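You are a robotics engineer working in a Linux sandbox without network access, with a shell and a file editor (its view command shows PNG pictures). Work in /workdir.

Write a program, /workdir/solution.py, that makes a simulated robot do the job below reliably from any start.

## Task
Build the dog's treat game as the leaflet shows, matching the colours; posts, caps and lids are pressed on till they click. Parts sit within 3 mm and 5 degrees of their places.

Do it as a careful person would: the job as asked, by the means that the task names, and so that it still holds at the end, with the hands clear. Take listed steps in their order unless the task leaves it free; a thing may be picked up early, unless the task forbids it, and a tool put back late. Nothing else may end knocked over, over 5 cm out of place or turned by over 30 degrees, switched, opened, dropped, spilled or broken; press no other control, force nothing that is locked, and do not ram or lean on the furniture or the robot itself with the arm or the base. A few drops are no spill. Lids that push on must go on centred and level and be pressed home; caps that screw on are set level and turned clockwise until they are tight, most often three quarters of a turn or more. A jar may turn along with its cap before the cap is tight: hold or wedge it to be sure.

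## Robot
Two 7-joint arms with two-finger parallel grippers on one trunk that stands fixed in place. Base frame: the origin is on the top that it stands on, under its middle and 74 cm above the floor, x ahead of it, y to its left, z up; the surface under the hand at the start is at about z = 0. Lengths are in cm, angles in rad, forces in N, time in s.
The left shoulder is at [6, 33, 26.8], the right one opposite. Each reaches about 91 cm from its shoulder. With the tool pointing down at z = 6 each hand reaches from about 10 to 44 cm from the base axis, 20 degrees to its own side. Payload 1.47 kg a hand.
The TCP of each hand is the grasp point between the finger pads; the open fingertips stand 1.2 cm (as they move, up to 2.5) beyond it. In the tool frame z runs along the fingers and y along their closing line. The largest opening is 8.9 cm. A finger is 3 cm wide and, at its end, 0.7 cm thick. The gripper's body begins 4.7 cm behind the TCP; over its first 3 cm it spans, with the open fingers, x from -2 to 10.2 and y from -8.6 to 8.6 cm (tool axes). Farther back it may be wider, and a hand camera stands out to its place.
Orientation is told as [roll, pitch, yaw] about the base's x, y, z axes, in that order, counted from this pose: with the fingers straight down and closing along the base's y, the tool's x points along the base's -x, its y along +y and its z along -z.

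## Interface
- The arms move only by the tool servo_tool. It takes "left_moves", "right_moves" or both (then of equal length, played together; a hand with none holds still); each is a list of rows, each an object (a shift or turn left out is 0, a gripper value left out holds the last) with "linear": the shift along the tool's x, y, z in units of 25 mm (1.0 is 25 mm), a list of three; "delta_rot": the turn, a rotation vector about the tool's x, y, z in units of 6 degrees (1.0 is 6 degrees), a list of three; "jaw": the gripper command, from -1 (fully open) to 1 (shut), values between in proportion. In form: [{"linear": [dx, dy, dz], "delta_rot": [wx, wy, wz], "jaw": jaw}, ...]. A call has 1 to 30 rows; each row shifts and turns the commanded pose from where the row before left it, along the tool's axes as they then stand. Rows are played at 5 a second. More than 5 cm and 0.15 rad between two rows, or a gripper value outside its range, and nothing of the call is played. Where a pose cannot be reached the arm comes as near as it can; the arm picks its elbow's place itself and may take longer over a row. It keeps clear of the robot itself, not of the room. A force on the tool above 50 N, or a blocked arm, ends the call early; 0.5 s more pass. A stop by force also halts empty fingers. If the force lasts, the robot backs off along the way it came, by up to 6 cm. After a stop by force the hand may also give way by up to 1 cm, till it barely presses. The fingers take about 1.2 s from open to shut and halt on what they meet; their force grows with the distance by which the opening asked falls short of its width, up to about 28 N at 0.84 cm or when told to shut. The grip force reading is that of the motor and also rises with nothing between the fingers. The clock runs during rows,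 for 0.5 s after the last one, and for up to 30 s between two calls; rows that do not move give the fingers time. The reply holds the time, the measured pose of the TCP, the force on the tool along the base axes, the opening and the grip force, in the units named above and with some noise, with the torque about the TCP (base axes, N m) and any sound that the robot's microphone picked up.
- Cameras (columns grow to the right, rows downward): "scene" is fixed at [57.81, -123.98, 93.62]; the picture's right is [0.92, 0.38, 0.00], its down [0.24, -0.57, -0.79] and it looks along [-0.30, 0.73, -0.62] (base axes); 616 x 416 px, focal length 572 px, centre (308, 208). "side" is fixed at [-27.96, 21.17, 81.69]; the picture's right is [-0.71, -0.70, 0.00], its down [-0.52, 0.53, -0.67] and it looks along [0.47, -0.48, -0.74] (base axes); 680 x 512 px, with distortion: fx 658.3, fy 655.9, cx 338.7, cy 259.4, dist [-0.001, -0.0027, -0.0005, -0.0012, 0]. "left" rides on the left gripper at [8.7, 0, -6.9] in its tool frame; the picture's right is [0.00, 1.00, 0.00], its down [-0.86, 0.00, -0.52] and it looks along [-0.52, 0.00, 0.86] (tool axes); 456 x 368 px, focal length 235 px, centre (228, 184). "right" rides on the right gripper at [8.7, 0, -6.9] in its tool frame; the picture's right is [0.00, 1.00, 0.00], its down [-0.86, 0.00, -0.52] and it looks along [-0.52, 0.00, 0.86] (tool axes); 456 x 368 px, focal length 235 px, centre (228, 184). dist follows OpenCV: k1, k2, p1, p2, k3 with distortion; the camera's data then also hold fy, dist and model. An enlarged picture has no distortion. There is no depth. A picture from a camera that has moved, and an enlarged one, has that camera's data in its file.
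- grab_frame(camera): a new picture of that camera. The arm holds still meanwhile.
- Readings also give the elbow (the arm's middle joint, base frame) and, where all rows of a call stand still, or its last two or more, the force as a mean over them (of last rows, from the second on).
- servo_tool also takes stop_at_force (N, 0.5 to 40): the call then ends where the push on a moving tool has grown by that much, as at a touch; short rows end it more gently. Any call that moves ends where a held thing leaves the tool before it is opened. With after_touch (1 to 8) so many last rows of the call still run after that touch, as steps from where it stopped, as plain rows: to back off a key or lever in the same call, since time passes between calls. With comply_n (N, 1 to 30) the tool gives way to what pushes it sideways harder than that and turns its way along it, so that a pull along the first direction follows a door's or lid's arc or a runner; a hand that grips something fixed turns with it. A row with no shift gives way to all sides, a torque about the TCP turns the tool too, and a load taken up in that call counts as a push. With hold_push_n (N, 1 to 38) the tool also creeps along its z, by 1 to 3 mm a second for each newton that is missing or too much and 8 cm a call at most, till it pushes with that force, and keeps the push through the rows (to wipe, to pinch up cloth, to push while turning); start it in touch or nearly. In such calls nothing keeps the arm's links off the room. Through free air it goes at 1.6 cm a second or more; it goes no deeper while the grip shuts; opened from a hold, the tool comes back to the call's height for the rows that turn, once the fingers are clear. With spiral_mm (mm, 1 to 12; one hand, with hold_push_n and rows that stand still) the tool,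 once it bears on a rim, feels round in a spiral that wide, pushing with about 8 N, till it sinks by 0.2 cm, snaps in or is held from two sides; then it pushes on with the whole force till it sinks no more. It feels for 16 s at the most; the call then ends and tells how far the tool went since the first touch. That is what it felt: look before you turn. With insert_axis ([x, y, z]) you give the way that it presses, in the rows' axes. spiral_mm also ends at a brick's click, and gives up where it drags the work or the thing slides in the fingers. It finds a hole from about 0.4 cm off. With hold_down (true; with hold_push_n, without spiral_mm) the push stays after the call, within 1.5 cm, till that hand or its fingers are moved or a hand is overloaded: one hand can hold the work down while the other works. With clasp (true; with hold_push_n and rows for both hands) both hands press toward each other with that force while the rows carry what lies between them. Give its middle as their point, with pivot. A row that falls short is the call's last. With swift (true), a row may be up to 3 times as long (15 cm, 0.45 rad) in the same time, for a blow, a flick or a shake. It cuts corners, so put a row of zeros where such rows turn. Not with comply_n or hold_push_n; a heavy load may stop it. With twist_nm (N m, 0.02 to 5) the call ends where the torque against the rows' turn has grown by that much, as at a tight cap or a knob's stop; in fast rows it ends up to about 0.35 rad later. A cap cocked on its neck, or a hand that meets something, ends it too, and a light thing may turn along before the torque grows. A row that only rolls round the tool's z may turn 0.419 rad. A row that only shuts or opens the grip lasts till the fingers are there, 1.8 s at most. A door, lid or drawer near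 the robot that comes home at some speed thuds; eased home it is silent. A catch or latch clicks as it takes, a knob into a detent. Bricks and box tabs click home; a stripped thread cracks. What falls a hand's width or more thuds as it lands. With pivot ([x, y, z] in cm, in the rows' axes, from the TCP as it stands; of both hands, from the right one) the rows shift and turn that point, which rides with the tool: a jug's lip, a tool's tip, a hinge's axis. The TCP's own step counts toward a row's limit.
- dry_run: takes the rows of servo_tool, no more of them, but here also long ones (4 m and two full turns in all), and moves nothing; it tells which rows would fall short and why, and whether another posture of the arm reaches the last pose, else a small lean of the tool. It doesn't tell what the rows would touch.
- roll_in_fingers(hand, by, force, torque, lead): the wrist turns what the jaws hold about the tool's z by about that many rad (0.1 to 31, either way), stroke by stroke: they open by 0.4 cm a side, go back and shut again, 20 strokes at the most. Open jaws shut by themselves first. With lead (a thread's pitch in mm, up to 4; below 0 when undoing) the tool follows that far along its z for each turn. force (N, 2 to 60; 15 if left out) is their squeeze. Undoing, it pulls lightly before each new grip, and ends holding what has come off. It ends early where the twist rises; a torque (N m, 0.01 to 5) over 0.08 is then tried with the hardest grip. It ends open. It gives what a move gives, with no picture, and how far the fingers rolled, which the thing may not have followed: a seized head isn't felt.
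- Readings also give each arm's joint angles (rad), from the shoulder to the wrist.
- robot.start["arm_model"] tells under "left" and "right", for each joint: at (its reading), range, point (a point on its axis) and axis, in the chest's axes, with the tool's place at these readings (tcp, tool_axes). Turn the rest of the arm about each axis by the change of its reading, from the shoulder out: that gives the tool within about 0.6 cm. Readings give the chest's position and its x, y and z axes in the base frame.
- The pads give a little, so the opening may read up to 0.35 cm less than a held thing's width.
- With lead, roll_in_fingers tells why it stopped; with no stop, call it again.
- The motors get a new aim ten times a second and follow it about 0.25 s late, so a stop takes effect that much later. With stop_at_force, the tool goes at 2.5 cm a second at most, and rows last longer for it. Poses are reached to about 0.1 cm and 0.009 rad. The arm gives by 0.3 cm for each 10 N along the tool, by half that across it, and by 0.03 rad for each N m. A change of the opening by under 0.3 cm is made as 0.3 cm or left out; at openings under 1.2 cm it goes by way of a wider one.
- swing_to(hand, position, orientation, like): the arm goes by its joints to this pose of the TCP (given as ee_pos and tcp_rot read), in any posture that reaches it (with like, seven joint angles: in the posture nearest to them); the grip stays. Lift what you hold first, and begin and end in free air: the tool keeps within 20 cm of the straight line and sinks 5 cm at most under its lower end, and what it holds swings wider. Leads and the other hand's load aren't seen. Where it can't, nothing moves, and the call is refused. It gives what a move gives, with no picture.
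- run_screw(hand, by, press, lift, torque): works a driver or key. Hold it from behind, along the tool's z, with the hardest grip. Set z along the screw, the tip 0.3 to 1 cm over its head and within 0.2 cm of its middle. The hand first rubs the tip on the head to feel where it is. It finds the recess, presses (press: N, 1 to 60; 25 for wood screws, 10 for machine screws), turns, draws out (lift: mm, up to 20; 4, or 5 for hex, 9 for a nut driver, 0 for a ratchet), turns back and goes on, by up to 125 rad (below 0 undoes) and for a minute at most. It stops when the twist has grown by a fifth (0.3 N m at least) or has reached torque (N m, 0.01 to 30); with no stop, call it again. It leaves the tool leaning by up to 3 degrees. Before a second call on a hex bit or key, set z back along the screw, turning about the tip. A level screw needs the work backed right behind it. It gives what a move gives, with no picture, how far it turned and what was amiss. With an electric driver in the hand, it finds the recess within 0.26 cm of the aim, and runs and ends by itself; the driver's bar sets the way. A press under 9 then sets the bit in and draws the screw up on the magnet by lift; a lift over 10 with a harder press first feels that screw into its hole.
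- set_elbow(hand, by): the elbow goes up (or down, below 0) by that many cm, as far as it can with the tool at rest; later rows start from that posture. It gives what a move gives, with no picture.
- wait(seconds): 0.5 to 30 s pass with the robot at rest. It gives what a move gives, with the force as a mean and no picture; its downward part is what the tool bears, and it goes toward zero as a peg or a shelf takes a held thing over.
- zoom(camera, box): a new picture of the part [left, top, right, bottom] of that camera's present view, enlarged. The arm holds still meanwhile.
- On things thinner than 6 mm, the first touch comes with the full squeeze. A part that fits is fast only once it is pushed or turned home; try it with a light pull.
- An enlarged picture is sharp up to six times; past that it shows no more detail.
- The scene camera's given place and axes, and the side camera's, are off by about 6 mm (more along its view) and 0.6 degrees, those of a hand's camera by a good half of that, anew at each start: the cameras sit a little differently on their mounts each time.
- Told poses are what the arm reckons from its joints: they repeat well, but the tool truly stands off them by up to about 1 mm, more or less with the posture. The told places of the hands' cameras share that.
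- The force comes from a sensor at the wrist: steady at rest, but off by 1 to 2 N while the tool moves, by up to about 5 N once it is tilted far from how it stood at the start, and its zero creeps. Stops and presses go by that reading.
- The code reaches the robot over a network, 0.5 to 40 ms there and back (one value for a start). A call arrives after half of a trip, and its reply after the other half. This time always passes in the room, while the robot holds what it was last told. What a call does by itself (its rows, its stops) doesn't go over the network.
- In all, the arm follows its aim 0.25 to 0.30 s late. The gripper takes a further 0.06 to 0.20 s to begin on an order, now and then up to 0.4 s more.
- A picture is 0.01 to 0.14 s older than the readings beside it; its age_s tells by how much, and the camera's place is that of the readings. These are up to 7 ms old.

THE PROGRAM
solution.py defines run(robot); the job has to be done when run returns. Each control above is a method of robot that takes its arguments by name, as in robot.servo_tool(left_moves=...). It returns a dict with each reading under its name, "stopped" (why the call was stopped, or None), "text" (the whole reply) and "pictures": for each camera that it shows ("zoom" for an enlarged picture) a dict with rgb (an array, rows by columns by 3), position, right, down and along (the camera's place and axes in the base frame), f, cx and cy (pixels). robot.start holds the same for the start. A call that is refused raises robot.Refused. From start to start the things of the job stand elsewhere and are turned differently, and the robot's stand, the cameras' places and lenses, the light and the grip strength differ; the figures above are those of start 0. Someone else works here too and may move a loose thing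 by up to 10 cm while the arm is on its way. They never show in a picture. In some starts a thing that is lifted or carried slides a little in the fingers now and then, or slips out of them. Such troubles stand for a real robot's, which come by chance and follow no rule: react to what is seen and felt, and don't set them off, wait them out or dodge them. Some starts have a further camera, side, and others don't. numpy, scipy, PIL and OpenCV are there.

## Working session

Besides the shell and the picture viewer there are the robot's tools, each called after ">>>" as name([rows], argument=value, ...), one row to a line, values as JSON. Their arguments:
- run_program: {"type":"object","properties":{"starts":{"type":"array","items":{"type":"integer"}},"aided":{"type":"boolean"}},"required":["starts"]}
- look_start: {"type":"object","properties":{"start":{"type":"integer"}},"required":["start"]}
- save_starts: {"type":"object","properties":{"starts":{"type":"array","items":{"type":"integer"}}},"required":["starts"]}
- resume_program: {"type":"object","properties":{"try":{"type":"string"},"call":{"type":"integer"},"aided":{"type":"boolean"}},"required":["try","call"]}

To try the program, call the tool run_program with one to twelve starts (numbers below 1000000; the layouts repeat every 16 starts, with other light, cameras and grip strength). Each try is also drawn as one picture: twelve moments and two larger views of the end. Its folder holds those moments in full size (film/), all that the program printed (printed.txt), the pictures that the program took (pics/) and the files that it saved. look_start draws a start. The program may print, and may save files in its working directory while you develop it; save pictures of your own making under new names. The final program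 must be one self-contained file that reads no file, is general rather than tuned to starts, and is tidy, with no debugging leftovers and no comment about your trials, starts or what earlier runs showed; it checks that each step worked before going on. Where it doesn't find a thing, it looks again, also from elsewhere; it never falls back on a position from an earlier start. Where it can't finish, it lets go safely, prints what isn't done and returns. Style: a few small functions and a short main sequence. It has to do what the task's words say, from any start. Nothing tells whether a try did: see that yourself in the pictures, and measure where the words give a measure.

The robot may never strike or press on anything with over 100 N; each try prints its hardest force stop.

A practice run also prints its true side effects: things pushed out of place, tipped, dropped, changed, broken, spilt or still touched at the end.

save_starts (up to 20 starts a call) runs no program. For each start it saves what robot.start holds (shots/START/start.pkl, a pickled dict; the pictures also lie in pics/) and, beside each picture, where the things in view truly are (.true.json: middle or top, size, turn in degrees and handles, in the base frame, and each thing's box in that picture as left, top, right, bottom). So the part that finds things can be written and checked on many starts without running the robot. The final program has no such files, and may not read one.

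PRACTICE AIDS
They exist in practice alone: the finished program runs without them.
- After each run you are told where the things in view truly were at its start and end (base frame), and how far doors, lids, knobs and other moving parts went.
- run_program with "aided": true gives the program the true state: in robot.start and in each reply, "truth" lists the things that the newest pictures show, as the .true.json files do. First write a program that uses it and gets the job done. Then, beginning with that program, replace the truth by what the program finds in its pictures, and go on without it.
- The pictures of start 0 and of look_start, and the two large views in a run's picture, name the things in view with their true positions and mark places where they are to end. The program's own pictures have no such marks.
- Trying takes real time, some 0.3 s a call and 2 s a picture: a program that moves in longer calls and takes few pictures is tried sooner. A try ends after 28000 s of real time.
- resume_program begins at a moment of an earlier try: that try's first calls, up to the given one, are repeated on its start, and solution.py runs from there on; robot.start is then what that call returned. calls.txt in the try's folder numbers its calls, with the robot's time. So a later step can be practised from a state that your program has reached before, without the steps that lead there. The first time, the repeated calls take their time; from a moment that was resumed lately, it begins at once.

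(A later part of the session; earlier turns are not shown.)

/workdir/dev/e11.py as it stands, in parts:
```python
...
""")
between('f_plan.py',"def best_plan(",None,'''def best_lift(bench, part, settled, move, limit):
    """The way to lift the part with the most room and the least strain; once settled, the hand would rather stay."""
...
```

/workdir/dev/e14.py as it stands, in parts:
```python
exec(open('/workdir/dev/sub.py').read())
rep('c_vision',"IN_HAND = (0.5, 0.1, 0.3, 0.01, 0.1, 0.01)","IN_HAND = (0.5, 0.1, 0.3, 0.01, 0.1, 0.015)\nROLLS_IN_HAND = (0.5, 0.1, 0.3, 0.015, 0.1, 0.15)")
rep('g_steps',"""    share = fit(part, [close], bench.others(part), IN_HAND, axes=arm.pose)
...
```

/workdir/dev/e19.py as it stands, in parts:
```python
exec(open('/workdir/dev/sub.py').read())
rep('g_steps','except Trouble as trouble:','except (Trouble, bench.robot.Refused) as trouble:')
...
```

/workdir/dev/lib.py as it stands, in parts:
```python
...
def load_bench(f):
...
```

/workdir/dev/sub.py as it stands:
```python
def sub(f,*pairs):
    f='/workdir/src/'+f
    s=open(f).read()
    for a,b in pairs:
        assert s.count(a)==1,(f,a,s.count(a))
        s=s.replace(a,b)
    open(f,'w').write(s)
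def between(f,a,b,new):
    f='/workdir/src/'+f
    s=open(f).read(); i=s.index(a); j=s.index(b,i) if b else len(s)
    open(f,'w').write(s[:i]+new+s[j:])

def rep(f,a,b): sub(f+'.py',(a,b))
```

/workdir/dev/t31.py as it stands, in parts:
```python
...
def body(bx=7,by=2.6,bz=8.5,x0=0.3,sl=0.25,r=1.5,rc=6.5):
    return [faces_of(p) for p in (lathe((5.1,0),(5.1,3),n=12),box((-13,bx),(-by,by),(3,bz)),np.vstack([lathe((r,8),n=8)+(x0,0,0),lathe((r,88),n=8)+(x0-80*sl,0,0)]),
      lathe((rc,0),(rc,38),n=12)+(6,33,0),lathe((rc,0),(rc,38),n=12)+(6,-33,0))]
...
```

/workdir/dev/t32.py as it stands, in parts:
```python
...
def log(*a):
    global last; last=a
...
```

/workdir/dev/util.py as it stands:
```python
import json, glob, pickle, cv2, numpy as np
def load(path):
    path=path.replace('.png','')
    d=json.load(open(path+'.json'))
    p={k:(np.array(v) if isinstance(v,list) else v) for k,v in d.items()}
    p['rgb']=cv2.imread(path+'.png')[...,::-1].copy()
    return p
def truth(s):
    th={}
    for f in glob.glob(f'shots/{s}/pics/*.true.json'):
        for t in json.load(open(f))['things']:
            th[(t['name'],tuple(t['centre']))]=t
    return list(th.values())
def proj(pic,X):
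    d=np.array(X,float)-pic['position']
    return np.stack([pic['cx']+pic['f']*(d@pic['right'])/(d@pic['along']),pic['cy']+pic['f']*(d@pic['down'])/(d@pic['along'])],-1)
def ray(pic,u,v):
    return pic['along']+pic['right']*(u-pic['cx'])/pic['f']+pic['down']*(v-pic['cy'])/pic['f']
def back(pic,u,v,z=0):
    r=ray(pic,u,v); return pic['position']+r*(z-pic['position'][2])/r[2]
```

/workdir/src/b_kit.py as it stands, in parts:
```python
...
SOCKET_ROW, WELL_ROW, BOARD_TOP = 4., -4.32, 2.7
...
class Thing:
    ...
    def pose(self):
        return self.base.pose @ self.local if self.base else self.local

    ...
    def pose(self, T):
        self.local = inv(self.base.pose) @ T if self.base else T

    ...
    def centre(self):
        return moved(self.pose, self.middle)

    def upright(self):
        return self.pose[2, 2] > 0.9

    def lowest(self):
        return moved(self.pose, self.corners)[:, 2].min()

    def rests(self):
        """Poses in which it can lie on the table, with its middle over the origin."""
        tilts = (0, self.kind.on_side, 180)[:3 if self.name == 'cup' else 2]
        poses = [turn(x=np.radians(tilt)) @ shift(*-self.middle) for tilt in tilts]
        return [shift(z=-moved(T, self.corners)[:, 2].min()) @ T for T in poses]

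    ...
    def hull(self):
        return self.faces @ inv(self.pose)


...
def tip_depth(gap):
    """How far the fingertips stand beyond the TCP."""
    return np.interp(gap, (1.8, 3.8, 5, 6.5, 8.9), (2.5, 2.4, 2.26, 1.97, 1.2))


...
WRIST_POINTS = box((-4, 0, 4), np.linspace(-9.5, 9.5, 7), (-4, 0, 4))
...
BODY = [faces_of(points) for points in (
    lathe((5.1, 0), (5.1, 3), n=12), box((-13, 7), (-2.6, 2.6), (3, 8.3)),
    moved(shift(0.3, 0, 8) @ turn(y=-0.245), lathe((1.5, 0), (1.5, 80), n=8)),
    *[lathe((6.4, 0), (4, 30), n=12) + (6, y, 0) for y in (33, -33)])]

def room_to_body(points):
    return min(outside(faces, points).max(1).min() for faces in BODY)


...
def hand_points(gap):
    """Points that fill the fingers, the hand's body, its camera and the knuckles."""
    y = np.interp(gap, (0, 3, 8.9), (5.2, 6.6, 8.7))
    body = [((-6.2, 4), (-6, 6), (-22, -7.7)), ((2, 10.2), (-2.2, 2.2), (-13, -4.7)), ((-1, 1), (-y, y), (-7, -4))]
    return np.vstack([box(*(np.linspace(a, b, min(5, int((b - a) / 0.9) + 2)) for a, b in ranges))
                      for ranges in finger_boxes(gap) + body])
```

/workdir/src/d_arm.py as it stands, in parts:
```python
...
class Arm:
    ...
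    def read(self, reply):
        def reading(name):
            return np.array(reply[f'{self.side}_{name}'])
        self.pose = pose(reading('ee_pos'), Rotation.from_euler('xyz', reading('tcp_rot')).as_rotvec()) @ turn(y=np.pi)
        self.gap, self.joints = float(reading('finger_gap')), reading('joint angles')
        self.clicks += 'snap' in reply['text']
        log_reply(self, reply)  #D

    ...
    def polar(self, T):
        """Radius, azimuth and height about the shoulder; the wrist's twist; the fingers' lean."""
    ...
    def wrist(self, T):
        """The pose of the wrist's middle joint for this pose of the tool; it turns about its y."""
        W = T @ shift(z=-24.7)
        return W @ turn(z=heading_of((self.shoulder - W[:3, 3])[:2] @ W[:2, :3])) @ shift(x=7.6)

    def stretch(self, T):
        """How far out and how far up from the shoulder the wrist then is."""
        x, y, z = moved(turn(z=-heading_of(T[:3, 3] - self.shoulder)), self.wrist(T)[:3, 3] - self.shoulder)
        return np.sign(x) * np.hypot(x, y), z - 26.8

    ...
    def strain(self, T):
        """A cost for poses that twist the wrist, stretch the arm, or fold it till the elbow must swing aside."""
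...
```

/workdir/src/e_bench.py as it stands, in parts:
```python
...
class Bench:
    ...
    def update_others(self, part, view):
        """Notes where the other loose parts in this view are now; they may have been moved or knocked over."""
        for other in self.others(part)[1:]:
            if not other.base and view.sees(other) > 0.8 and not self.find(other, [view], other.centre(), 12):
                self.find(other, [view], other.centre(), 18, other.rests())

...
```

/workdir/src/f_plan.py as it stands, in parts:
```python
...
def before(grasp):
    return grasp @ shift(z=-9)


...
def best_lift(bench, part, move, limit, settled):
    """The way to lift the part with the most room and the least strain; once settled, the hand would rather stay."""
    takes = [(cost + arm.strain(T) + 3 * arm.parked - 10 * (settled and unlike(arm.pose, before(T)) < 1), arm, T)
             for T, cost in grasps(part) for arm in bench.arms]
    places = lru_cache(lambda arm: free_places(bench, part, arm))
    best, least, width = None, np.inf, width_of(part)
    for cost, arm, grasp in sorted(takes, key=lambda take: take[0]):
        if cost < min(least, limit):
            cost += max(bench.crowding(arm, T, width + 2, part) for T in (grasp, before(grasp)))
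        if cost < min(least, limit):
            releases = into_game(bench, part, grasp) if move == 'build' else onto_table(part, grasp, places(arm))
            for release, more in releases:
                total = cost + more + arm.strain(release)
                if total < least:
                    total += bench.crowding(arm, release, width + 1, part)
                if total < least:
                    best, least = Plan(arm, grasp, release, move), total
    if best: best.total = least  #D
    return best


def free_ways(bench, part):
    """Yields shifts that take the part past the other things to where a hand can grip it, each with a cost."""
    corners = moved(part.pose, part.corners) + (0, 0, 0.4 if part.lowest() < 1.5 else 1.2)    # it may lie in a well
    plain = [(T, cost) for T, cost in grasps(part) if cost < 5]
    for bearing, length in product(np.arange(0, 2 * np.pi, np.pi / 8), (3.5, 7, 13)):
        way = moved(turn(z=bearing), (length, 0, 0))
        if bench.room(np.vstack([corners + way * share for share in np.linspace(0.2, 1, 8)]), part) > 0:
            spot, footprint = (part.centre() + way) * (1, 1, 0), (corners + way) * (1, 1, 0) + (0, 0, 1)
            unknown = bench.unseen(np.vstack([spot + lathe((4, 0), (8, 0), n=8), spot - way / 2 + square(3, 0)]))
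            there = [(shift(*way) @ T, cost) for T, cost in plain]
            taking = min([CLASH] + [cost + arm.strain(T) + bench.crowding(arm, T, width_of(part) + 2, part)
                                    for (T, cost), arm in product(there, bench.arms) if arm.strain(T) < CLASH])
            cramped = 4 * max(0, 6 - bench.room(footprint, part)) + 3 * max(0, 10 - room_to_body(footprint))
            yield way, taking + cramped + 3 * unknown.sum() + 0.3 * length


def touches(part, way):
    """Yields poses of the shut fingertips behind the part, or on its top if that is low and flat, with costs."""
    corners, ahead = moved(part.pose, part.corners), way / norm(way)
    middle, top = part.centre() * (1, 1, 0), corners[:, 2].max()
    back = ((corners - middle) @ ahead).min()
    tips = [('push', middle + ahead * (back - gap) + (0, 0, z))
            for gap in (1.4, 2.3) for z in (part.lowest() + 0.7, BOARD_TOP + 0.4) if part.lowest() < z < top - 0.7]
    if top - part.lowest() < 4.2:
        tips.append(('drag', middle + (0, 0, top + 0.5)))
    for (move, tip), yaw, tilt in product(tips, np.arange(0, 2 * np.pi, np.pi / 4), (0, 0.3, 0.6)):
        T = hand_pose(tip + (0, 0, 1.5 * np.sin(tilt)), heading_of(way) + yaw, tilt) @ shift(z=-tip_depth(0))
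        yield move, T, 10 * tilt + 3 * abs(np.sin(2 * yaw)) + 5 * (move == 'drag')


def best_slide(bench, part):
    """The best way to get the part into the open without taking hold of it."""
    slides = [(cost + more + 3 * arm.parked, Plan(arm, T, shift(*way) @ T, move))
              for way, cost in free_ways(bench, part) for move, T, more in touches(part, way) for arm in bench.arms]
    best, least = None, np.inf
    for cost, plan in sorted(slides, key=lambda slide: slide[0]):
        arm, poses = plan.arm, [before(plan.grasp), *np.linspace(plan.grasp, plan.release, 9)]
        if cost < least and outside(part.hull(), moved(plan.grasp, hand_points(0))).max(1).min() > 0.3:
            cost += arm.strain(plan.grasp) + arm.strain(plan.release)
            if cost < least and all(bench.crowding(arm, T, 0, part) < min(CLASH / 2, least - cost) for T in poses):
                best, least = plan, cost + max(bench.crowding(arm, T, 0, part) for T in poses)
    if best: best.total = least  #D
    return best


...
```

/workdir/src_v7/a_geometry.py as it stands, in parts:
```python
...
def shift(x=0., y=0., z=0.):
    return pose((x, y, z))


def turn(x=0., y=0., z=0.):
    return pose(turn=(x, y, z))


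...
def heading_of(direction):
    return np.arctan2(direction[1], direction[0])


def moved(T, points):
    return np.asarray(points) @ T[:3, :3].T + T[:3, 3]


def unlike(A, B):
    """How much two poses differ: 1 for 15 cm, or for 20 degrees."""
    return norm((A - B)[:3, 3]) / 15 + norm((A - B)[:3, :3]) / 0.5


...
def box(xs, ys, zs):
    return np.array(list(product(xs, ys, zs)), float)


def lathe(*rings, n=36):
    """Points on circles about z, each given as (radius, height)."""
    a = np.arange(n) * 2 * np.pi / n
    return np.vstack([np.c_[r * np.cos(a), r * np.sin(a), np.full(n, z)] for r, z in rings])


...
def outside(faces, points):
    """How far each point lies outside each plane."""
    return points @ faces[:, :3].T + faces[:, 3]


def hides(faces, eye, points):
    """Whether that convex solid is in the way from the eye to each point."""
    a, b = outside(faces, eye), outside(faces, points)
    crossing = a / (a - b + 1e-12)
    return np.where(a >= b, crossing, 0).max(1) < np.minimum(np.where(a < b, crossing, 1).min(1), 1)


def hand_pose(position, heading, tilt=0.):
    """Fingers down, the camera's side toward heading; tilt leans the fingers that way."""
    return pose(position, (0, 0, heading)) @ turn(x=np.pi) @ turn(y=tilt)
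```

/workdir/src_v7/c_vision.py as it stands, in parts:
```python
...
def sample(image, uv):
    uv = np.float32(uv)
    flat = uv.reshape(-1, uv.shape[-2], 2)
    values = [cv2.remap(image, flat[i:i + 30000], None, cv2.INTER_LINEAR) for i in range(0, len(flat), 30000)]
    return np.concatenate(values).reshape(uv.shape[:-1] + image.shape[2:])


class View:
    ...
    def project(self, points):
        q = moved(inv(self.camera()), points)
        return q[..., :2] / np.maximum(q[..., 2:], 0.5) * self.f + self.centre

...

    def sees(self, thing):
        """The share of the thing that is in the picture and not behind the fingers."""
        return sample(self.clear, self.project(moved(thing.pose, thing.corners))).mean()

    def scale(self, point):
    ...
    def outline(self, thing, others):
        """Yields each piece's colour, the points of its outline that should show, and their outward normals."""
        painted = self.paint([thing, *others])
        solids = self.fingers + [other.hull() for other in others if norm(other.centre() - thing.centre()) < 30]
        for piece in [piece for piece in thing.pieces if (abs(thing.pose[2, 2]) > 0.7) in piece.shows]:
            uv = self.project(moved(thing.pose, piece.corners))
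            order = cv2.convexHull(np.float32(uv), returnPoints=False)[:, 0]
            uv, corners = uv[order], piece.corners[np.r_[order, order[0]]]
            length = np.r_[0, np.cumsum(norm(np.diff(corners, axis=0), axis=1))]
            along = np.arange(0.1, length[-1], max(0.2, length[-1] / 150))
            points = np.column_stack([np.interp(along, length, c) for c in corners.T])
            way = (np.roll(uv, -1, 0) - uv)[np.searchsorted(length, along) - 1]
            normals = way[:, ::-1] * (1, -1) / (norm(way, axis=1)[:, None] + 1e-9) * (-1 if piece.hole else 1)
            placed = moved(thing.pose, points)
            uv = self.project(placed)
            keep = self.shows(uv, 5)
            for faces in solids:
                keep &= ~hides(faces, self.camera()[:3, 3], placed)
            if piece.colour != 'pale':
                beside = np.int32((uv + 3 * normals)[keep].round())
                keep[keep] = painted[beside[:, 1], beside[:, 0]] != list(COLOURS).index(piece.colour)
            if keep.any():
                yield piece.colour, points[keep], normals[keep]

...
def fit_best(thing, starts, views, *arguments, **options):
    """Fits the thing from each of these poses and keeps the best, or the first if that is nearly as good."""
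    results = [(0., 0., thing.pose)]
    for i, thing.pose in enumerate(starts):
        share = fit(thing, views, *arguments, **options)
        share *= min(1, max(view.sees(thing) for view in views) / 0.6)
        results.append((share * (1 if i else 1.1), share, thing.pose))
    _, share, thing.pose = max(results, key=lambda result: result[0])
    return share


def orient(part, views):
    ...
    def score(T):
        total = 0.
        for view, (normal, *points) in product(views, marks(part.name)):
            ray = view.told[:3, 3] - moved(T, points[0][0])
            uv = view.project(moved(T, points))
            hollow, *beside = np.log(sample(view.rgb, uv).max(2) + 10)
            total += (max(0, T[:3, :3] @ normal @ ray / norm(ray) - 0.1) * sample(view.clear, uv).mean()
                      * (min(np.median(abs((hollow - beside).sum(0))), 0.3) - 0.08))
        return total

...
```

View /workdir/dev/a.png

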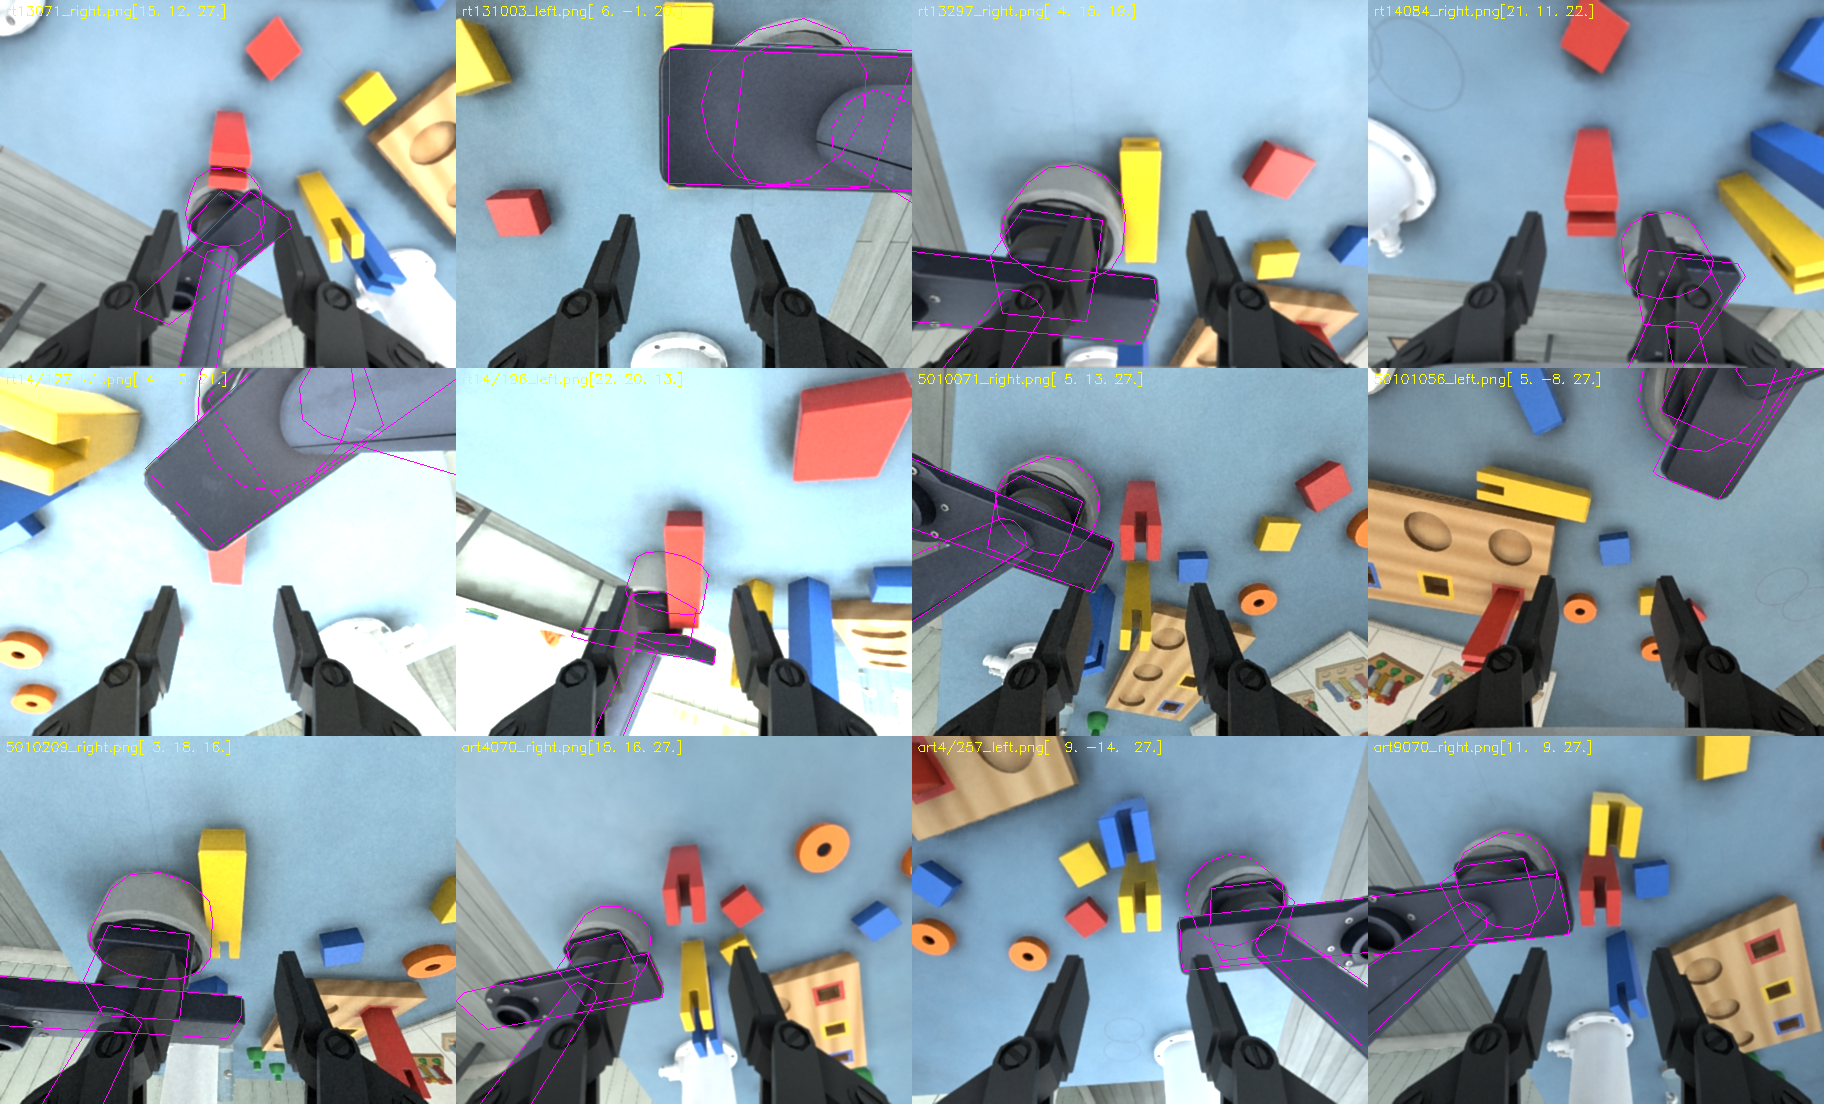

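```bash
cd /workdir && cat dev/sub.py dev/t32.py && cp -r src src_v8a && cat > /tmp/e1.py <<'EOF'
exec(open('/workdir/dev/sub.py').read())
rep('b_kit','''    lathe((5.1, 0), (5.1, 3), n=12), box((-13, 7), (-2.6, 2.6), (3, 8.3)),
    moved(shift(0.3, 0, 8) @ turn(y=-0.245), lathe((1.5, 0), (1.5, 80), n=8)),
''','''    lathe((5, 0), (5, 4.5), (3.5, 9), n=12), box((-14, 7.2), (-2.7, 2.7), (9, 10.4)),
    moved(shift(-0.8, 0, 10) @ turn(y=-0.22), lathe((1.6, 0), (1.6, 80), n=8)),
''')
rep('b_kit','''    def upright(self):''','''    def points(self):
        """Points all over it, where it now is."""
        return moved(self.pose, np.vstack([self.corners * (1, 1, share) for share in np.linspace(0, 1, 6)]))

    def upright(self):''')
rep('c_vision','''    def sees(self, thing):
        """The share of the thing that is in the picture and not behind the fingers."""
        return sample(self.clear, self.project(moved(thing.pose, thing.corners))).mean()
''','''    def sees(self, points):
        """The share of these points that is in the picture, and not behind the fingers or the robot's body."""
        hidden = np.any([hides(faces, self.told[:3, 3], points) for faces in BODY], 0)
        return np.mean(sample(self.clear, self.project(points)) * ~hidden)
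''')
rep('c_vision','''        solids = self.fingers + [other.hull() for other in others if norm(other.centre() - thing.centre()) < 30]
''','''        near = [other.hull() for other in others if norm(other.centre() - thing.centre()) < 30]
''')
rep('c_vision','''            for faces in solids:''','''            for faces in self.fingers + BODY + near:''')
rep('c_vision','''max(view.sees(thing) for view in views)''','''max(view.sees(moved(thing.pose, thing.corners)) for view in views)''')
rep('c_vision','''            uv = view.project(moved(T, points))
            hollow, *beside = np.log(sample(view.rgb, uv).max(2) + 10)
            total += (max(0, T[:3, :3] @ normal @ ray / norm(ray) - 0.1) * sample(view.clear, uv).mean()
''','''            hollow, *beside = np.log(sample(view.rgb, view.project(moved(T, points))).max(2) + 10)
            total += (max(0, T[:3, :3] @ normal @ ray / norm(ray) - 0.1) * view.sees(moved(T, np.vstack(points)))
''')
rep('e_bench','''view.sees(other) > 0.8''','''view.sees(other.points()) > 0.8''')
rep('f_plan','''    takes = [(cost + arm.strain(T) + 3 * arm.parked - 10 * (settled and unlike(arm.pose, before(T)) < 1), arm, T)
             for T, cost in grasps(part) for arm in bench.arms]
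''','''    if room_to_body(part.points() * (1, 1, 0) + (0, 0, 9.7)) < 0 and limit < np.inf:     # it is under the plate
        return None
    takes = [(cost + arm.strain(T) + 3 * arm.parked - 10 * (settled and unlike(arm.pose, before(T)) < 1), arm, T)
             for T, cost in grasps(part) for arm in bench.arms]
''')
rep('f_plan','''    corners = moved(part.pose, part.corners) + (0, 0, 0.4 if part.lowest() < 1.5 else 1.2)    # it may lie in a well
''','''    points = part.points() + (0, 0, 0.4 if part.lowest() < 1.5 else 1.2)    # it may lie in a well
''')
rep('f_plan','''np.vstack([corners + way * share''','''np.vstack([points + way * share''')
rep('f_plan','''(corners + way) * (1, 1, 0) + (0, 0, 1)''','''(points + way) * (1, 1, 0) + (0, 0, 1)''')
between('f_plan.py','def touches(','def best_slide(','''def touches(part, way):
    """Yields poses of the shut fingertips behind the part or one of its ends, or on its top if that is low."""
    ahead, middle, low, top = way / norm(way), part.centre() * (1, 1, 0), part.lowest(), part.points()[:, 2].max()
    end = part.pose[:3, 2] * (1, 1, 0) * (part.height / 2 - 1.5)
    tips = [('drag', middle + (0, 0, top + 0.5), 5)] if top - low < 4.2 else []
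    for side, z in product((0, 1, -1) if norm(np.cross(ahead, end)) > 2.5 else (0,), (low + 0.7, BOARD_TOP + 0.4)):
        line = middle + side * end + (0, 0, z) - np.outer(np.arange(9, 0, -0.1), ahead)
        gaps = outside(part.hull(), line).max(1)
        if low < z < top - 0.7 and gaps.min() < 0:
            tips += [('push', line[np.argmax(gaps < gap)], 10 * abs(side)) for gap in (1.4, 2.3)]
    for (move, tip, cost), yaw, tilt in product(tips, np.arange(0, 2 * np.pi, np.pi / 4), (0, 0.3, 0.6)):
        T = hand_pose(tip + (0, 0, 1.5 * np.sin(tilt)), heading_of(way) + yaw, tilt) @ shift(z=-tip_depth(0))
        yield move, T, cost + 10 * tilt + 3 * abs(np.sin(2 * yaw))


''')
EOF
python3 /tmp/e1.py && sed -n '/def touches/,/def plan_move/p' src/f_plan.py | head -30; ls runs/049_start13/*.pkl runs/049_start14/*.pkl runs/049_start4/*.pkl runs/04[2-8]_start5010/*.pkl
```

```text
def sub(f,*pairs):
    f='/workdir/src/'+f
    s=open(f).read()
    for a,b in pairs:
        assert s.count(a)==1,(f,a,s.count(a))
        s=s.replace(a,b)
    open(f,'w').write(s)
def between(f,a,b,new):
    f='/workdir/src/'+f
    s=open(f).read(); i=s.index(a); j=s.index(b,i) if b else len(s)
    open(f,'w').write(s[:i]+new+s[j:])

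def rep(f,a,b): sub(f+'.py',(a,b))
# offline recovery simulation: a lying post near the mast; follow slides till a lift is planned
import sys,glob
src=sys.argv[1]
exec(open('/workdir/dev/lib.py').read().replace("/workdir/src/",f"/workdir/{src}/"))
B=[faces_of(points) for points in (lathe((5.1,0),(5.1,3),n=12),box((-13,7),(-2.6,2.6),(3,8.3)),moved(shift(0.3,0,8)@turn(y=-0.245),lathe((1.5,0),(1.5,80),n=8)),*[lathe((6.4,0),(4,30),n=12)+(6,y,0) for y in (33,-33)])]
rb=lambda P:min(outside(f,P).max(1).min() for f in B)
def log(*a):
    global last; last=a
cur={}
def reaches(s,poses):
    cur['n']+=1
    return all(rb(np.vstack([moved(T,hand_points(3)),moved(s.wrist(T),WRIST_POINTS)]))>-0.6 for T in poses)
Arm.reaches=reaches; Arm.arc=lambda s,a,g,h:[g]; Arm.park=lambda s,c:setattr(s,'parked',True)
for k in range(int(sys.argv[2]),int(sys.argv[3])):
    rng=np.random.default_rng(k)
    b,_,_=load_bench('runs/042_start5010/trouble2.pkl'); t0=time.time()
    for a in b.arms: a.mishaps=[]; a.pose=np.eye(4)
    p=b.parts[0]
    for q in b.parts[1:3]: q.pose=None
    for q in (b.parts[1],p):
        while True:
            q.pose=pose((rng.uniform(0,18),rng.uniform(-22,14),0),(0,0,rng.uniform(0,6.28)))@q.rests()[1]
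            P=moved(q.pose,box((-1.5,1.5),(-1.5,1.5),np.linspace(0,12,13)))
            if rb(P)>0 and all(outside(o.hull(),P).max(1).min()>0 for o in b.others(q)) and P[:,0].min()>-4: break
    out=[f'{p.centre()[:2].round()} {np.degrees(heading_of(p.pose[:,2])):.0f}']; cur['n']=0
    for step in range(5):
        try: pl=plan_move(b,p,False)
        except Trouble: out.append('FAIL'); break
        out.append(f'{pl.move}{pl.arm.side[0]}:{pl.total:.0f}')
        if pl.move in('build','stand'): break
        way=(pl.release-pl.grasp)[:3,3]; pl.arm.mishaps.append(pl.grasp); p.pose=shift(*way)@p.pose; out.append(str(p.centre()[:2].round()))
    print(k,*out,f"dry {cur['n']} {time.time()-t0:.0f}s",flush=True)
def touches(part, way):
    """Yields poses of the shut fingertips behind the part or one of its ends, or on its top if that is low."""
    ahead, middle, low, top = way / norm(way), part.centre() * (1, 1, 0), part.lowest(), part.points()[:, 2].max()
    end = part.pose[:3, 2] * (1, 1, 0) * (part.height / 2 - 1.5)
    tips = [('drag', middle + (0, 0, top + 0.5), 5)] if top - low < 4.2 else []
    for side, z in product((0, 1, -1) if norm(np.cross(ahead, end)) > 2.5 else (0,), (low + 0.7, BOARD_TOP + 0.4)):
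        line = middle + side * end + (0, 0, z) - np.outer(np.arange(9, 0, -0.1), ahead)
        gaps = outside(part.hull(), line).max(1)
        if low < z < top - 0.7 and gaps.min() < 0:
            tips += [('push', line[np.argmax(gaps < gap)], 10 * abs(side)) for gap in (1.4, 2.3)]
    for (move, tip, cost), yaw, tilt in product(tips, np.arange(0, 2 * np.pi, np.pi / 4), (0, 0.3, 0.6)):
        T = hand_pose(tip + (0, 0, 1.5 * np.sin(tilt)), heading_of(way) + yaw, tilt) @ shift(z=-tip_depth(0))
        yield move, T, cost + 10 * tilt + 3 * abs(np.sin(2 * yaw))


def best_slide(bench, part):
    """The best way to get the part into the open without taking hold of it."""
    slides = [(cost + more + 3 * arm.parked, Plan(arm, T, shift(*way) @ T, move))
              for way, cost in free_ways(bench, part) for move, T, more in touches(part, way) for arm in bench.arms]
    best, least = None, np.inf
    for cost, plan in sorted(slides, key=lambda slide: slide[0]):
        arm, poses = plan.arm, [before(plan.grasp), *np.linspace(plan.grasp, plan.release, 9)]
        if cost < least and outside(part.hull(), moved(plan.grasp, hand_points(0))).max(1).min() > 0.3:
            cost += arm.strain(plan.grasp) + arm.strain(plan.release)
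            if cost < least and all(bench.crowding(arm, T, 0, part) < min(CLASH / 2, least - cost) for T in poses):
                best, least = plan, cost + max(bench.crowding(arm, T, 0, part) for T in poses)
    if best: best.total = least  #D
    return best


runs/042_start5010/trouble1.pkl
runs/042_start5010/trouble2.pkl
runs/042_start5010/trouble3.pkl
runs/043_start5010/trouble1.pkl
runs/043_start5010/trouble2.pkl
runs/048_start5010/probe.pkl
runs/049_start13/trouble1.pkl
runs/049_start13/trouble2.pkl
runs/049_start13/trouble3.pkl
runs/049_start13/trouble4.pkl
runs/049_start13/trouble5.pkl
runs/049_start13/trouble6.pkl
runs/049_start13/trouble7.pkl
runs/049_start13/trouble8.pkl
runs/049_start13/trouble9.pkl
runs/049_start14/trouble1.pkl
runs/049_start14/trouble2.pkl
runs/049_start14/trouble3.pkl
runs/049_start14/trouble4.pkl
runs/049_start14/trouble5.pkl
runs/049_start14/trouble6.pkl
runs/049_start14/trouble7.pkl
runs/049_start14/trouble8.pkl
runs/049_start4/trouble1.pkl
runs/049_start4/trouble2.pkl
runs/049_start4/trouble3.pkl
runs/049_start4/trouble4.pkl
runs/049_start4/trouble5.pkl
```

```bash
cd /workdir && ls -t dev/x*.py | head -6; for f in $(ls -t dev/x*.py | sed -n 2,3p); do echo "--- $f"; cat $f; done; cat dev/build.py; grep -n "def log_trouble" -A22 dev/*.py | head -40; grep -n "t=35[0-9]\|^2[5-9][0-9] " runs/049_start13/calls.txt | sed -n 1,30p
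```

```text
dev/x12.py
dev/x11.py
dev/x10.py
dev/x9.py
dev/x8.py
dev/x7.py
--- dev/x11.py
def run(robot):
    import pickle
    bench = Bench(robot); rng = np.random.default_rng(1); out = []
    for arm in bench.arms: arm.rise(34)
    for arm in bench.arms:
        bench.arm = arm
        arm.travel(arm.from_polar(33, 0, 45, 0, 0, -0.54), 42); arm.raise_elbow()
    for arm in bench.arms:
        other = bench.arms[1 - bench.arms.index(arm)]
        other.travel(other.from_polar(28, 1.2 * other.sign, 45), 42)
        arm.travel(arm.from_polar(33, -0.6 * arm.sign, 36), 42); arm.raise_elbow()
        for gap in (0, 5):
            arm.grip(gap); n = 0
            while n < 350:
                p = np.r_[rng.uniform(-4, 18), arm.sign * rng.uniform(-18, 22), rng.choice([2.8, 2.8, 6, 11])]
                T = hand_pose(p, rng.uniform(-np.pi, np.pi), rng.choice([0, 0, 0.15, -0.15, 0.3, -0.3, 0.45, 0.6, 0.9]))
                if not np.isfinite(arm.strain(T)): continue
                poses = [*arm.arc(arm.pose, before(T), 32), T]
                rows = rows_along([arm.pose, *poses], step=100, bend=3)
                try: text = robot.dry_run(**{arm.side + '_moves': rows})['text']
                except robot.Refused as e: text = 'refused ' + str(e)
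                out.append((arm.side, gap, poses, len(rows), text)); n += 1
    pickle.dump(out, open('probe.pkl', 'wb'))
--- dev/x10.py
def run(robot):
    bench = Bench(robot)
    persist(bench, survey, tries=3)
    for part in bench.parts[:3]:
        locate(bench, part)
    for part in bench.parts[:3]:
        if part.colour == 'yellow': continue
        for move in ('stand', 'slide'):
            for a in bench.arms: a.beyond = []
            for _ in range(10):
                plan = best_slide(bench, part) if move == 'slide' else best_lift(bench, part, move, np.inf, False)
                if not plan: break
                arm = bench.use(plan.arm)
                there = [*arm.arc(arm.pose, before(plan.grasp), 32), plan.grasp]
                down = [shift(z=z) @ plan.release for z in (12, 9, 6, 3, 0)]
                onward = down[::-1] if move == 'slide' else arm.arc(plan.grasp, down[0], 26) + down[1:]
                log('PLAN', part, arm.side, plan.total, plan.move, plan.grasp[:3, 3], arm.polar(plan.grasp), arm.polar(plan.release), len(there))
                arm.reaches(there + onward)
                arm.beyond.append(plan.grasp)
import sys,glob
s=''.join(open(f).read() for f in sorted(glob.glob('/workdir/src/*.py')))
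if 'final' in sys.argv: s=''.join(l for l in s.splitlines(True) if not l.rstrip().endswith('#D'))
else: s+=open('/workdir/dev/debug.py').read()
for f in sys.argv[1:]:
    if f.endswith('.py'): s+='\n\n'+open(f).read()
open('/workdir/solution.py','w').write(s); compile(s,'solution.py','exec'); print(len(s.splitlines()),'lines')
dev/debug.py:23:def log_trouble(bench,part,trouble):
dev/debug.py-24-    import pickle
dev/debug.py-25-    _L['n']+=1
dev/debug.py-26-    log('TROUBLE',_L['n'],f"t={_L['t']}",part,trouble)
dev/debug.py-27-    def vw(v): return dict(told=v.told,f=v.f,centre=v.centre,size=v.size,free=np.packbits(v.free>0.5),side=v.arm and v.arm.side)
dev/debug.py-28-    pickle.dump(dict(board=bench.board.pose,parts=[(p.pose,bool(p.base),p.clicked) for p in bench.parts],part=part and bench.parts.index(part),truth=_L['truth'],
dev/debug.py-29-        arms=[{k:v for k,v in vars(a).items() if k not in ('robot','load')} for a in bench.arms],views=[vw(v) for v in bench.overviews]),open(f"trouble{_L['n']}.pkl",'wb'))
250:250 388.7 s dry_run
251:251 388.8 s dry_run
252:252 389.4 s dry_run
253:253 389.4 s dry_run
254:254 390.1 s dry_run
255:255 390.2 s dry_run
256:256 390.6 s dry_run
257:257 392.1 s servo_tool
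258:258 395.7 s servo_tool
259:259 396.8 s wait
260:260 396.8 s grab_frame
261:261 397.2 s zoom
262:262 397.9 s dry_run
263:263 397.9 s dry_run
264:264 399.2 s set_elbow
265:265 401.6 s servo_tool
266:266 408.1 s servo_tool
267:267 409.4 s servo_tool
268:268 409.4 s dry_run
269:269 411.0 s servo_tool
270:270 416.5 s servo_tool
271:271 417.6 s wait
272:272 417.6 s grab_frame
273:273 418.1 s zoom
274:274 419.1 s dry_run
275:275 419.1 s dry_run
276:276 419.6 s dry_run
277:277 419.6 s dry_run
278:278 421.5 s set_elbow
279:279 423.8 s servo_tool
```

```bash
cd /workdir && cat > dev/t41.py <<'EOF'
import sys
exec(open('/workdir/dev/lib.py').read())
b,p,_=load_bench(sys.argv[1])
if len(sys.argv)>2:
    x,y,h=map(float,sys.argv[2:5]); p.pose=pose((x,y,0),(0,0,np.radians(h)))@p.rests()[1]
for a in b.arms: a.mishaps=[]
print(p,p.centre(),p.pose[:3,2])
for k in range(5):
    t=time.time(); pl=best_slide(b,p)
    if not pl: print('none'); break
    print(pl.move,pl.arm.side,round(pl.total,1),'tip',moved(pl.grasp,(0,0,2.5)),'way',(pl.release-pl.grasp)[:3,3],pl.arm.polar(pl.grasp),'body room',min(room_to_body(moved(T,hand_points(0))) for T in (pl.grasp,pl.release,before(pl.grasp))).round(1),f'{time.time()-t:.0f}s')
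    pl.arm.beyond.append(pl.grasp)
EOF
python3 dev/t41.py runs/049_start13/trouble3.pkl 6.18 2.35 10.45; python3 dev/t41.py runs/049_start13/trouble3.pkl
```

```text
yellow post [6.18 2.35 1.49] [ 0.18 -0.98  0.  ]
push right 40.4 tip [ 6.18 -6.05  1.55] way [ 0. 13.  0.] [27.    1.51  3.61  1.63  0.6   0.04] body room 1.2 1s
push right 42.1 tip [ 6.18 -6.05  0.7 ] way [ 0. 13.  0.] [26.95  1.56  3.2  -1.56 -0.    0.  ] body room -0.7 1s
drag right 42.6 tip [6.18 2.35 4.32] way [ 0. 13.  0.] [35.39  1.53  6.38  1.62  0.6   0.03] body room -0.0 1s
push left 43.4 tip [ 6.18 -6.05  1.55] way [ 0. 13.  0.] [39.08 -1.53  3.61 -1.61 -0.6   0.02] body room 1.2 1s
push left 44.5 tip [ 6.18 -6.05  0.7 ] way [ 0. 13.  0.] [39.05 -1.57  3.2   1.57 -0.   -0.  ] body room -0.7 2s
yellow post [ 7.01 -0.07  1.49] [-0.21  0.98 -0.  ]
push right 38.4 tip [ 7.01 -8.47  1.55] way [ 0. 13.  0.] [24.65  1.47  3.61  1.67  0.6   0.06] body room 0.5 1s
push left 41.4 tip [ 7.01 -8.47  1.55] way [ 0. 13.  0.] [41.54 -1.51  3.61 -1.63 -0.6   0.03] body room 0.5 1s
drag right 42.0 tip [ 7.01 -0.07  4.32] way [ 0. 13.  0.] [33.02  1.5   6.38  1.64  0.6   0.04] body room 0.8 1s
drag left 45.1 tip [ 7.01 -0.07  4.32] way [ 0. 13.  0.] [33.16 -1.5   6.38 -1.64 -0.6   0.04] body room 0.8 2s
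drag right 49.6 tip [ 7.01 -0.07  3.92] way [ 0. 13.  0.] [32.98  1.52  6.3   1.62  0.3   0.02] body room -0.5 2s
```

```bash
cd /workdir && cat > dev/t42.py <<'EOF'
import sys,pickle,re,collections
exec(open('/workdir/dev/lib.py').read())
b,p,_=load_bench('runs/049_start13/trouble3.pkl')
out=pickle.load(open('runs/048_start5010/probe.pkl','rb'))
rows=[]
for side,gap,poses,n,text in out:
    arm=b.arms[side=='right']; arm.mishaps=[]; arm.beyond=[]
    why='ok' if 'every row' in text else 'body' if "robot's body" in text else 'other arm' if 'other arm' in text else 'joint' if 'joint' in text else 'self' if 'itself' in text else text[:90]
    r=[[min(outside(f,np.vstack([moved(T,hand_points(gap)),moved(arm.wrist(T),WRIST_POINTS)])).max(1).min() for T in (poses[-2],poses[-1]))] for f in BODY]
    rows.append((side,gap,why,np.ravel(r),poses[-1],arm.polar(poses[-1]),arm.stretch(poses[-1]),text))
print(collections.Counter(r[2] for r in rows))
for lo,hi in zip([-9,-2,-1,-.5,0,.5,1,1.5,2,3,5],[-2,-1,-.5,0,.5,1,1.5,2,3,5,99]):
    c=collections.Counter(r[2] for r in rows if lo<=r[3][:3].min()<hi); print(lo,hi,dict(c))
pickle.dump(rows,open('/tmp/rows.pkl','wb'))
print('other arm by column room')
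for lo,hi in zip([-9,0,1,2,3,4,6,8],[0,1,2,3,4,6,8,99]):
    c=collections.Counter(r[2] for r in rows if r[3][:3].min()>1 and lo<=r[3][3 if r[0]=='right' else 4]<hi); print(lo,hi,dict(c))
print('body with room>1')
for r in rows:
    if r[2]=='body' and r[3][:3].min()>1: print(r[0],r[1],r[3][:3],r[4][:3,3],r[5],re.findall('short by [0-9.]+',r[7]))
EOF
python3 dev/t42.py | head -70
```

```text
Counter({'ok': 778, 'body': 384, 'other arm': 220, 'joint': 17, 'left hand would fall short: row 9, 10 (row 9: the arm is stretched; short by 4.0 cm and 0.': 1})
-9 -2 {'body': 151, 'joint': 4, 'other arm': 5}
-2 -1 {'body': 145, 'ok': 23, 'other arm': 16, 'joint': 1}
-1 -0.5 {'other arm': 11, 'body': 50, 'ok': 83, 'joint': 2}
-0.5 0 {'ok': 82, 'body': 12, 'other arm': 16}
0 0.5 {'ok': 52, 'other arm': 6, 'joint': 3, 'body': 5}
0.5 1 {'ok': 63, 'other arm': 13, 'joint': 2, 'body': 2}
1 1.5 {'ok': 40, 'other arm': 14, 'body': 2, 'joint': 1}
1.5 2 {'ok': 42, 'other arm': 12, 'joint': 1, 'body': 1}
2 3 {'ok': 95, 'other arm': 28, 'body': 2, 'joint': 1}
3 5 {'other arm': 44, 'body': 6, 'ok': 152, 'joint': 1}
5 99 {'joint': 1, 'ok': 146, 'other arm': 55, 'body': 8, 'left hand would fall short: row 9, 10 (row 9: the arm is stretched; short by 4.0 cm and 0.': 1}
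other arm by column room
-9 0 {'other arm': 14}
0 1 {}
1 2 {'other arm': 3}
2 3 {'other arm': 15}
3 4 {'other arm': 21}
4 6 {'other arm': 59, 'ok': 2}
6 8 {'other arm': 29, 'ok': 12, 'left hand would fall short: row 9, 10 (row 9: the arm is stretched; short by 4.0 cm and 0.': 1}
8 99 {'body': 19, 'joint': 5, 'ok': 461, 'other arm': 12}
body with room>1
left 0 [4.39 4.28 6.41] [ 3.25 13.54  2.8 ] [19.66 -1.71  2.8   1.42  0.15 -0.02] ['short by 0.8']
left 0 [10.56 11.01 11.26] [-2.56 20.58  2.8 ] [15.08 -2.17  2.8  -1.3   0.29  0.08] ['short by 0.4']
left 0 [2.99 2.62 2.44] [-1.63 11.41  6.  ] [22.9  -1.91  6.   -0.99  0.13  0.08] ['short by 3.3']
left 0 [3.87 5.05 5.71] [-3.73 17.99  2.8 ] [17.89 -2.15  2.8   0.98 -0.   -0.  ] ['short by 2.1']
left 0 [4.61 5.64 6.34] [ 1.21 14.4   2.8 ] [19.21 -1.82  2.8   1.81  0.   -0.  ] ['short by 1.7']
left 5 [13.31  9.69 15.23] [16.75 20.76  2.8 ] [16.29 -0.85  2.8   2.16  0.12  0.08] ['short by 1.1']
left 5 [5.18 3.73 7.74] [ 3.   17.91  2.8 ] [15.39 -1.77  2.8   0.71 -0.1   0.11] ['short by 0.6']
left 5 [2.04 1.74 5.05] [-2.89 10.43  6.  ] [24.25 -1.95  6.    1.57  0.9   0.  ] ['short by 2.1']
right 0 [10.33  4.93 12.24] [ 13.22 -16.14   2.8 ] [18.34  1.17  2.8  -1.81  0.    0.  ] ['short by 2.3']
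right 0 [6.49 5.6  5.12] [ 13.12 -17.48   2.8 ] [17.08  1.14  2.8  -1.41 -0.44 -0.07] ['short by 1.2']
right 0 [10.81  9.99  9.96] [ -3.42 -21.69   2.8 ] [14.72  2.27  2.8   0.28 -0.04  0.14] ['short by 0.7']
right 0 [7.84 5.   1.07] [ -2.42 -18.12  11.  ] [17.1   2.09 11.   -2.72 -0.25  0.55] ['short by 4.2']
right 5 [1.22 2.5  2.78] [  0.38 -13.37   2.8 ] [20.41  1.85  2.8   0.92 -0.24  0.18] ['short by 3.2']
right 5 [5.19 4.16 7.13] [  1.81 -17.61   6.  ] [15.95  1.84  6.   -2.09 -0.78  0.45] ['short by 3.4']
right 5 [10.69  5.53 13.47] [16.74 -8.22 11.  ] [27.01  1.16 11.    0.72  0.6  -0.67] ['short by 4.2']
right 5 [ 7.06  6.59 10.26] [  8.34 -17.19   2.8 ] [15.98  1.42  2.8  -1.11  0.13  0.07] ['short by 1.0']
right 5 [11.05  6.16 12.4 ] [ 12.92 -18.16   2.8 ] [16.38  1.13  2.8  -2.12 -0.13  0.08] ['short by 1.3']
right 5 [2.56 3.43 5.44] [ -3.35 -13.52   2.8 ] [21.6   2.02  2.8   1.1  -0.27  0.14] ['short by 2.6']
right 5 [6.24 6.53 9.43] [ -1.33 -18.2    2.8 ] [16.52  2.03  2.8  -2.16 -0.75  0.5 ] ['short by 5.5']
```

```bash
cd /workdir && cat > dev/t43.py <<'EOF'
import sys,pickle,re,collections
exec(open('/workdir/dev/lib.py').read())
b,p,_=load_bench('runs/049_start13/trouble3.pkl')
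rows=pickle.load(open('/tmp/rows.pkl','rb'))
D=[]
for r in rows:
    if r[2] not in('ok','other arm'): continue
    arm=b.arms[r[0]=='right']; T=r[4]; s=arm.shoulder*(1,-1,1)
    f=lambda P:norm((P-s)[:,:2],axis=1).min()
    D.append((r[2]=='ok',f(moved(T,hand_points(r[1]))),f(moved(arm.wrist(T),WRIST_POINTS)),f(moved(T,[(0,0,-8)])),f(moved(T,[(9,0,-9)])),f(moved(T,[(0,0,-24.7)])),f(moved(arm.wrist(T),[(0,0,0)]))))
D=np.array(D)
for name,v in (('hand',D[:,1]),('hand+wrist',D[:,1:3].min(1)),('3 points',D[:,3:6].min(1)),('3p b',np.c_[D[:,3]-4,D[:,4],D[:,5]-4].min(1)),('4p',np.c_[D[:,3]-4,D[:,4],D[:,5]-4,D[:,6]-6].min(1))):
    errs=[((v>t)!=D[:,0]).sum() for t in np.arange(5,25,.5)]; t=np.arange(5,25,.5)[np.argmin(errs)]
    print(name,t,min(errs),len(v),'ok below',np.sort(v[D[:,0]==1])[:5].round(1),'refused above',np.sort(v[D[:,0]==0])[-5:].round(1))
EOF
python3 dev/t43.py
```

```text
hand 14.0 62 998 ok below [10.6 10.6 10.7 10.8 11.5] refused above [16.9 18.3 18.3 20.1 20.4]
hand+wrist 14.0 62 998 ok below [10.6 10.6 10.7 10.8 11.5] refused above [16.9 18.3 18.3 20.1 20.2]
3 points 19.0 84 998 ok below [14.1 15.  16.  16.  16.3] refused above [23.4 24.4 24.5 26.4 27.4]
3p b 16.5 46 998 ok below [14.1 14.3 14.5 15.  15. ] refused above [19.4 20.4 20.5 22.4 23.4]
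4p 16.5 46 998 ok below [14.1 14.3 14.5 15.  15. ] refused above [19.4 20.4 20.5 22.4 23.4]
```

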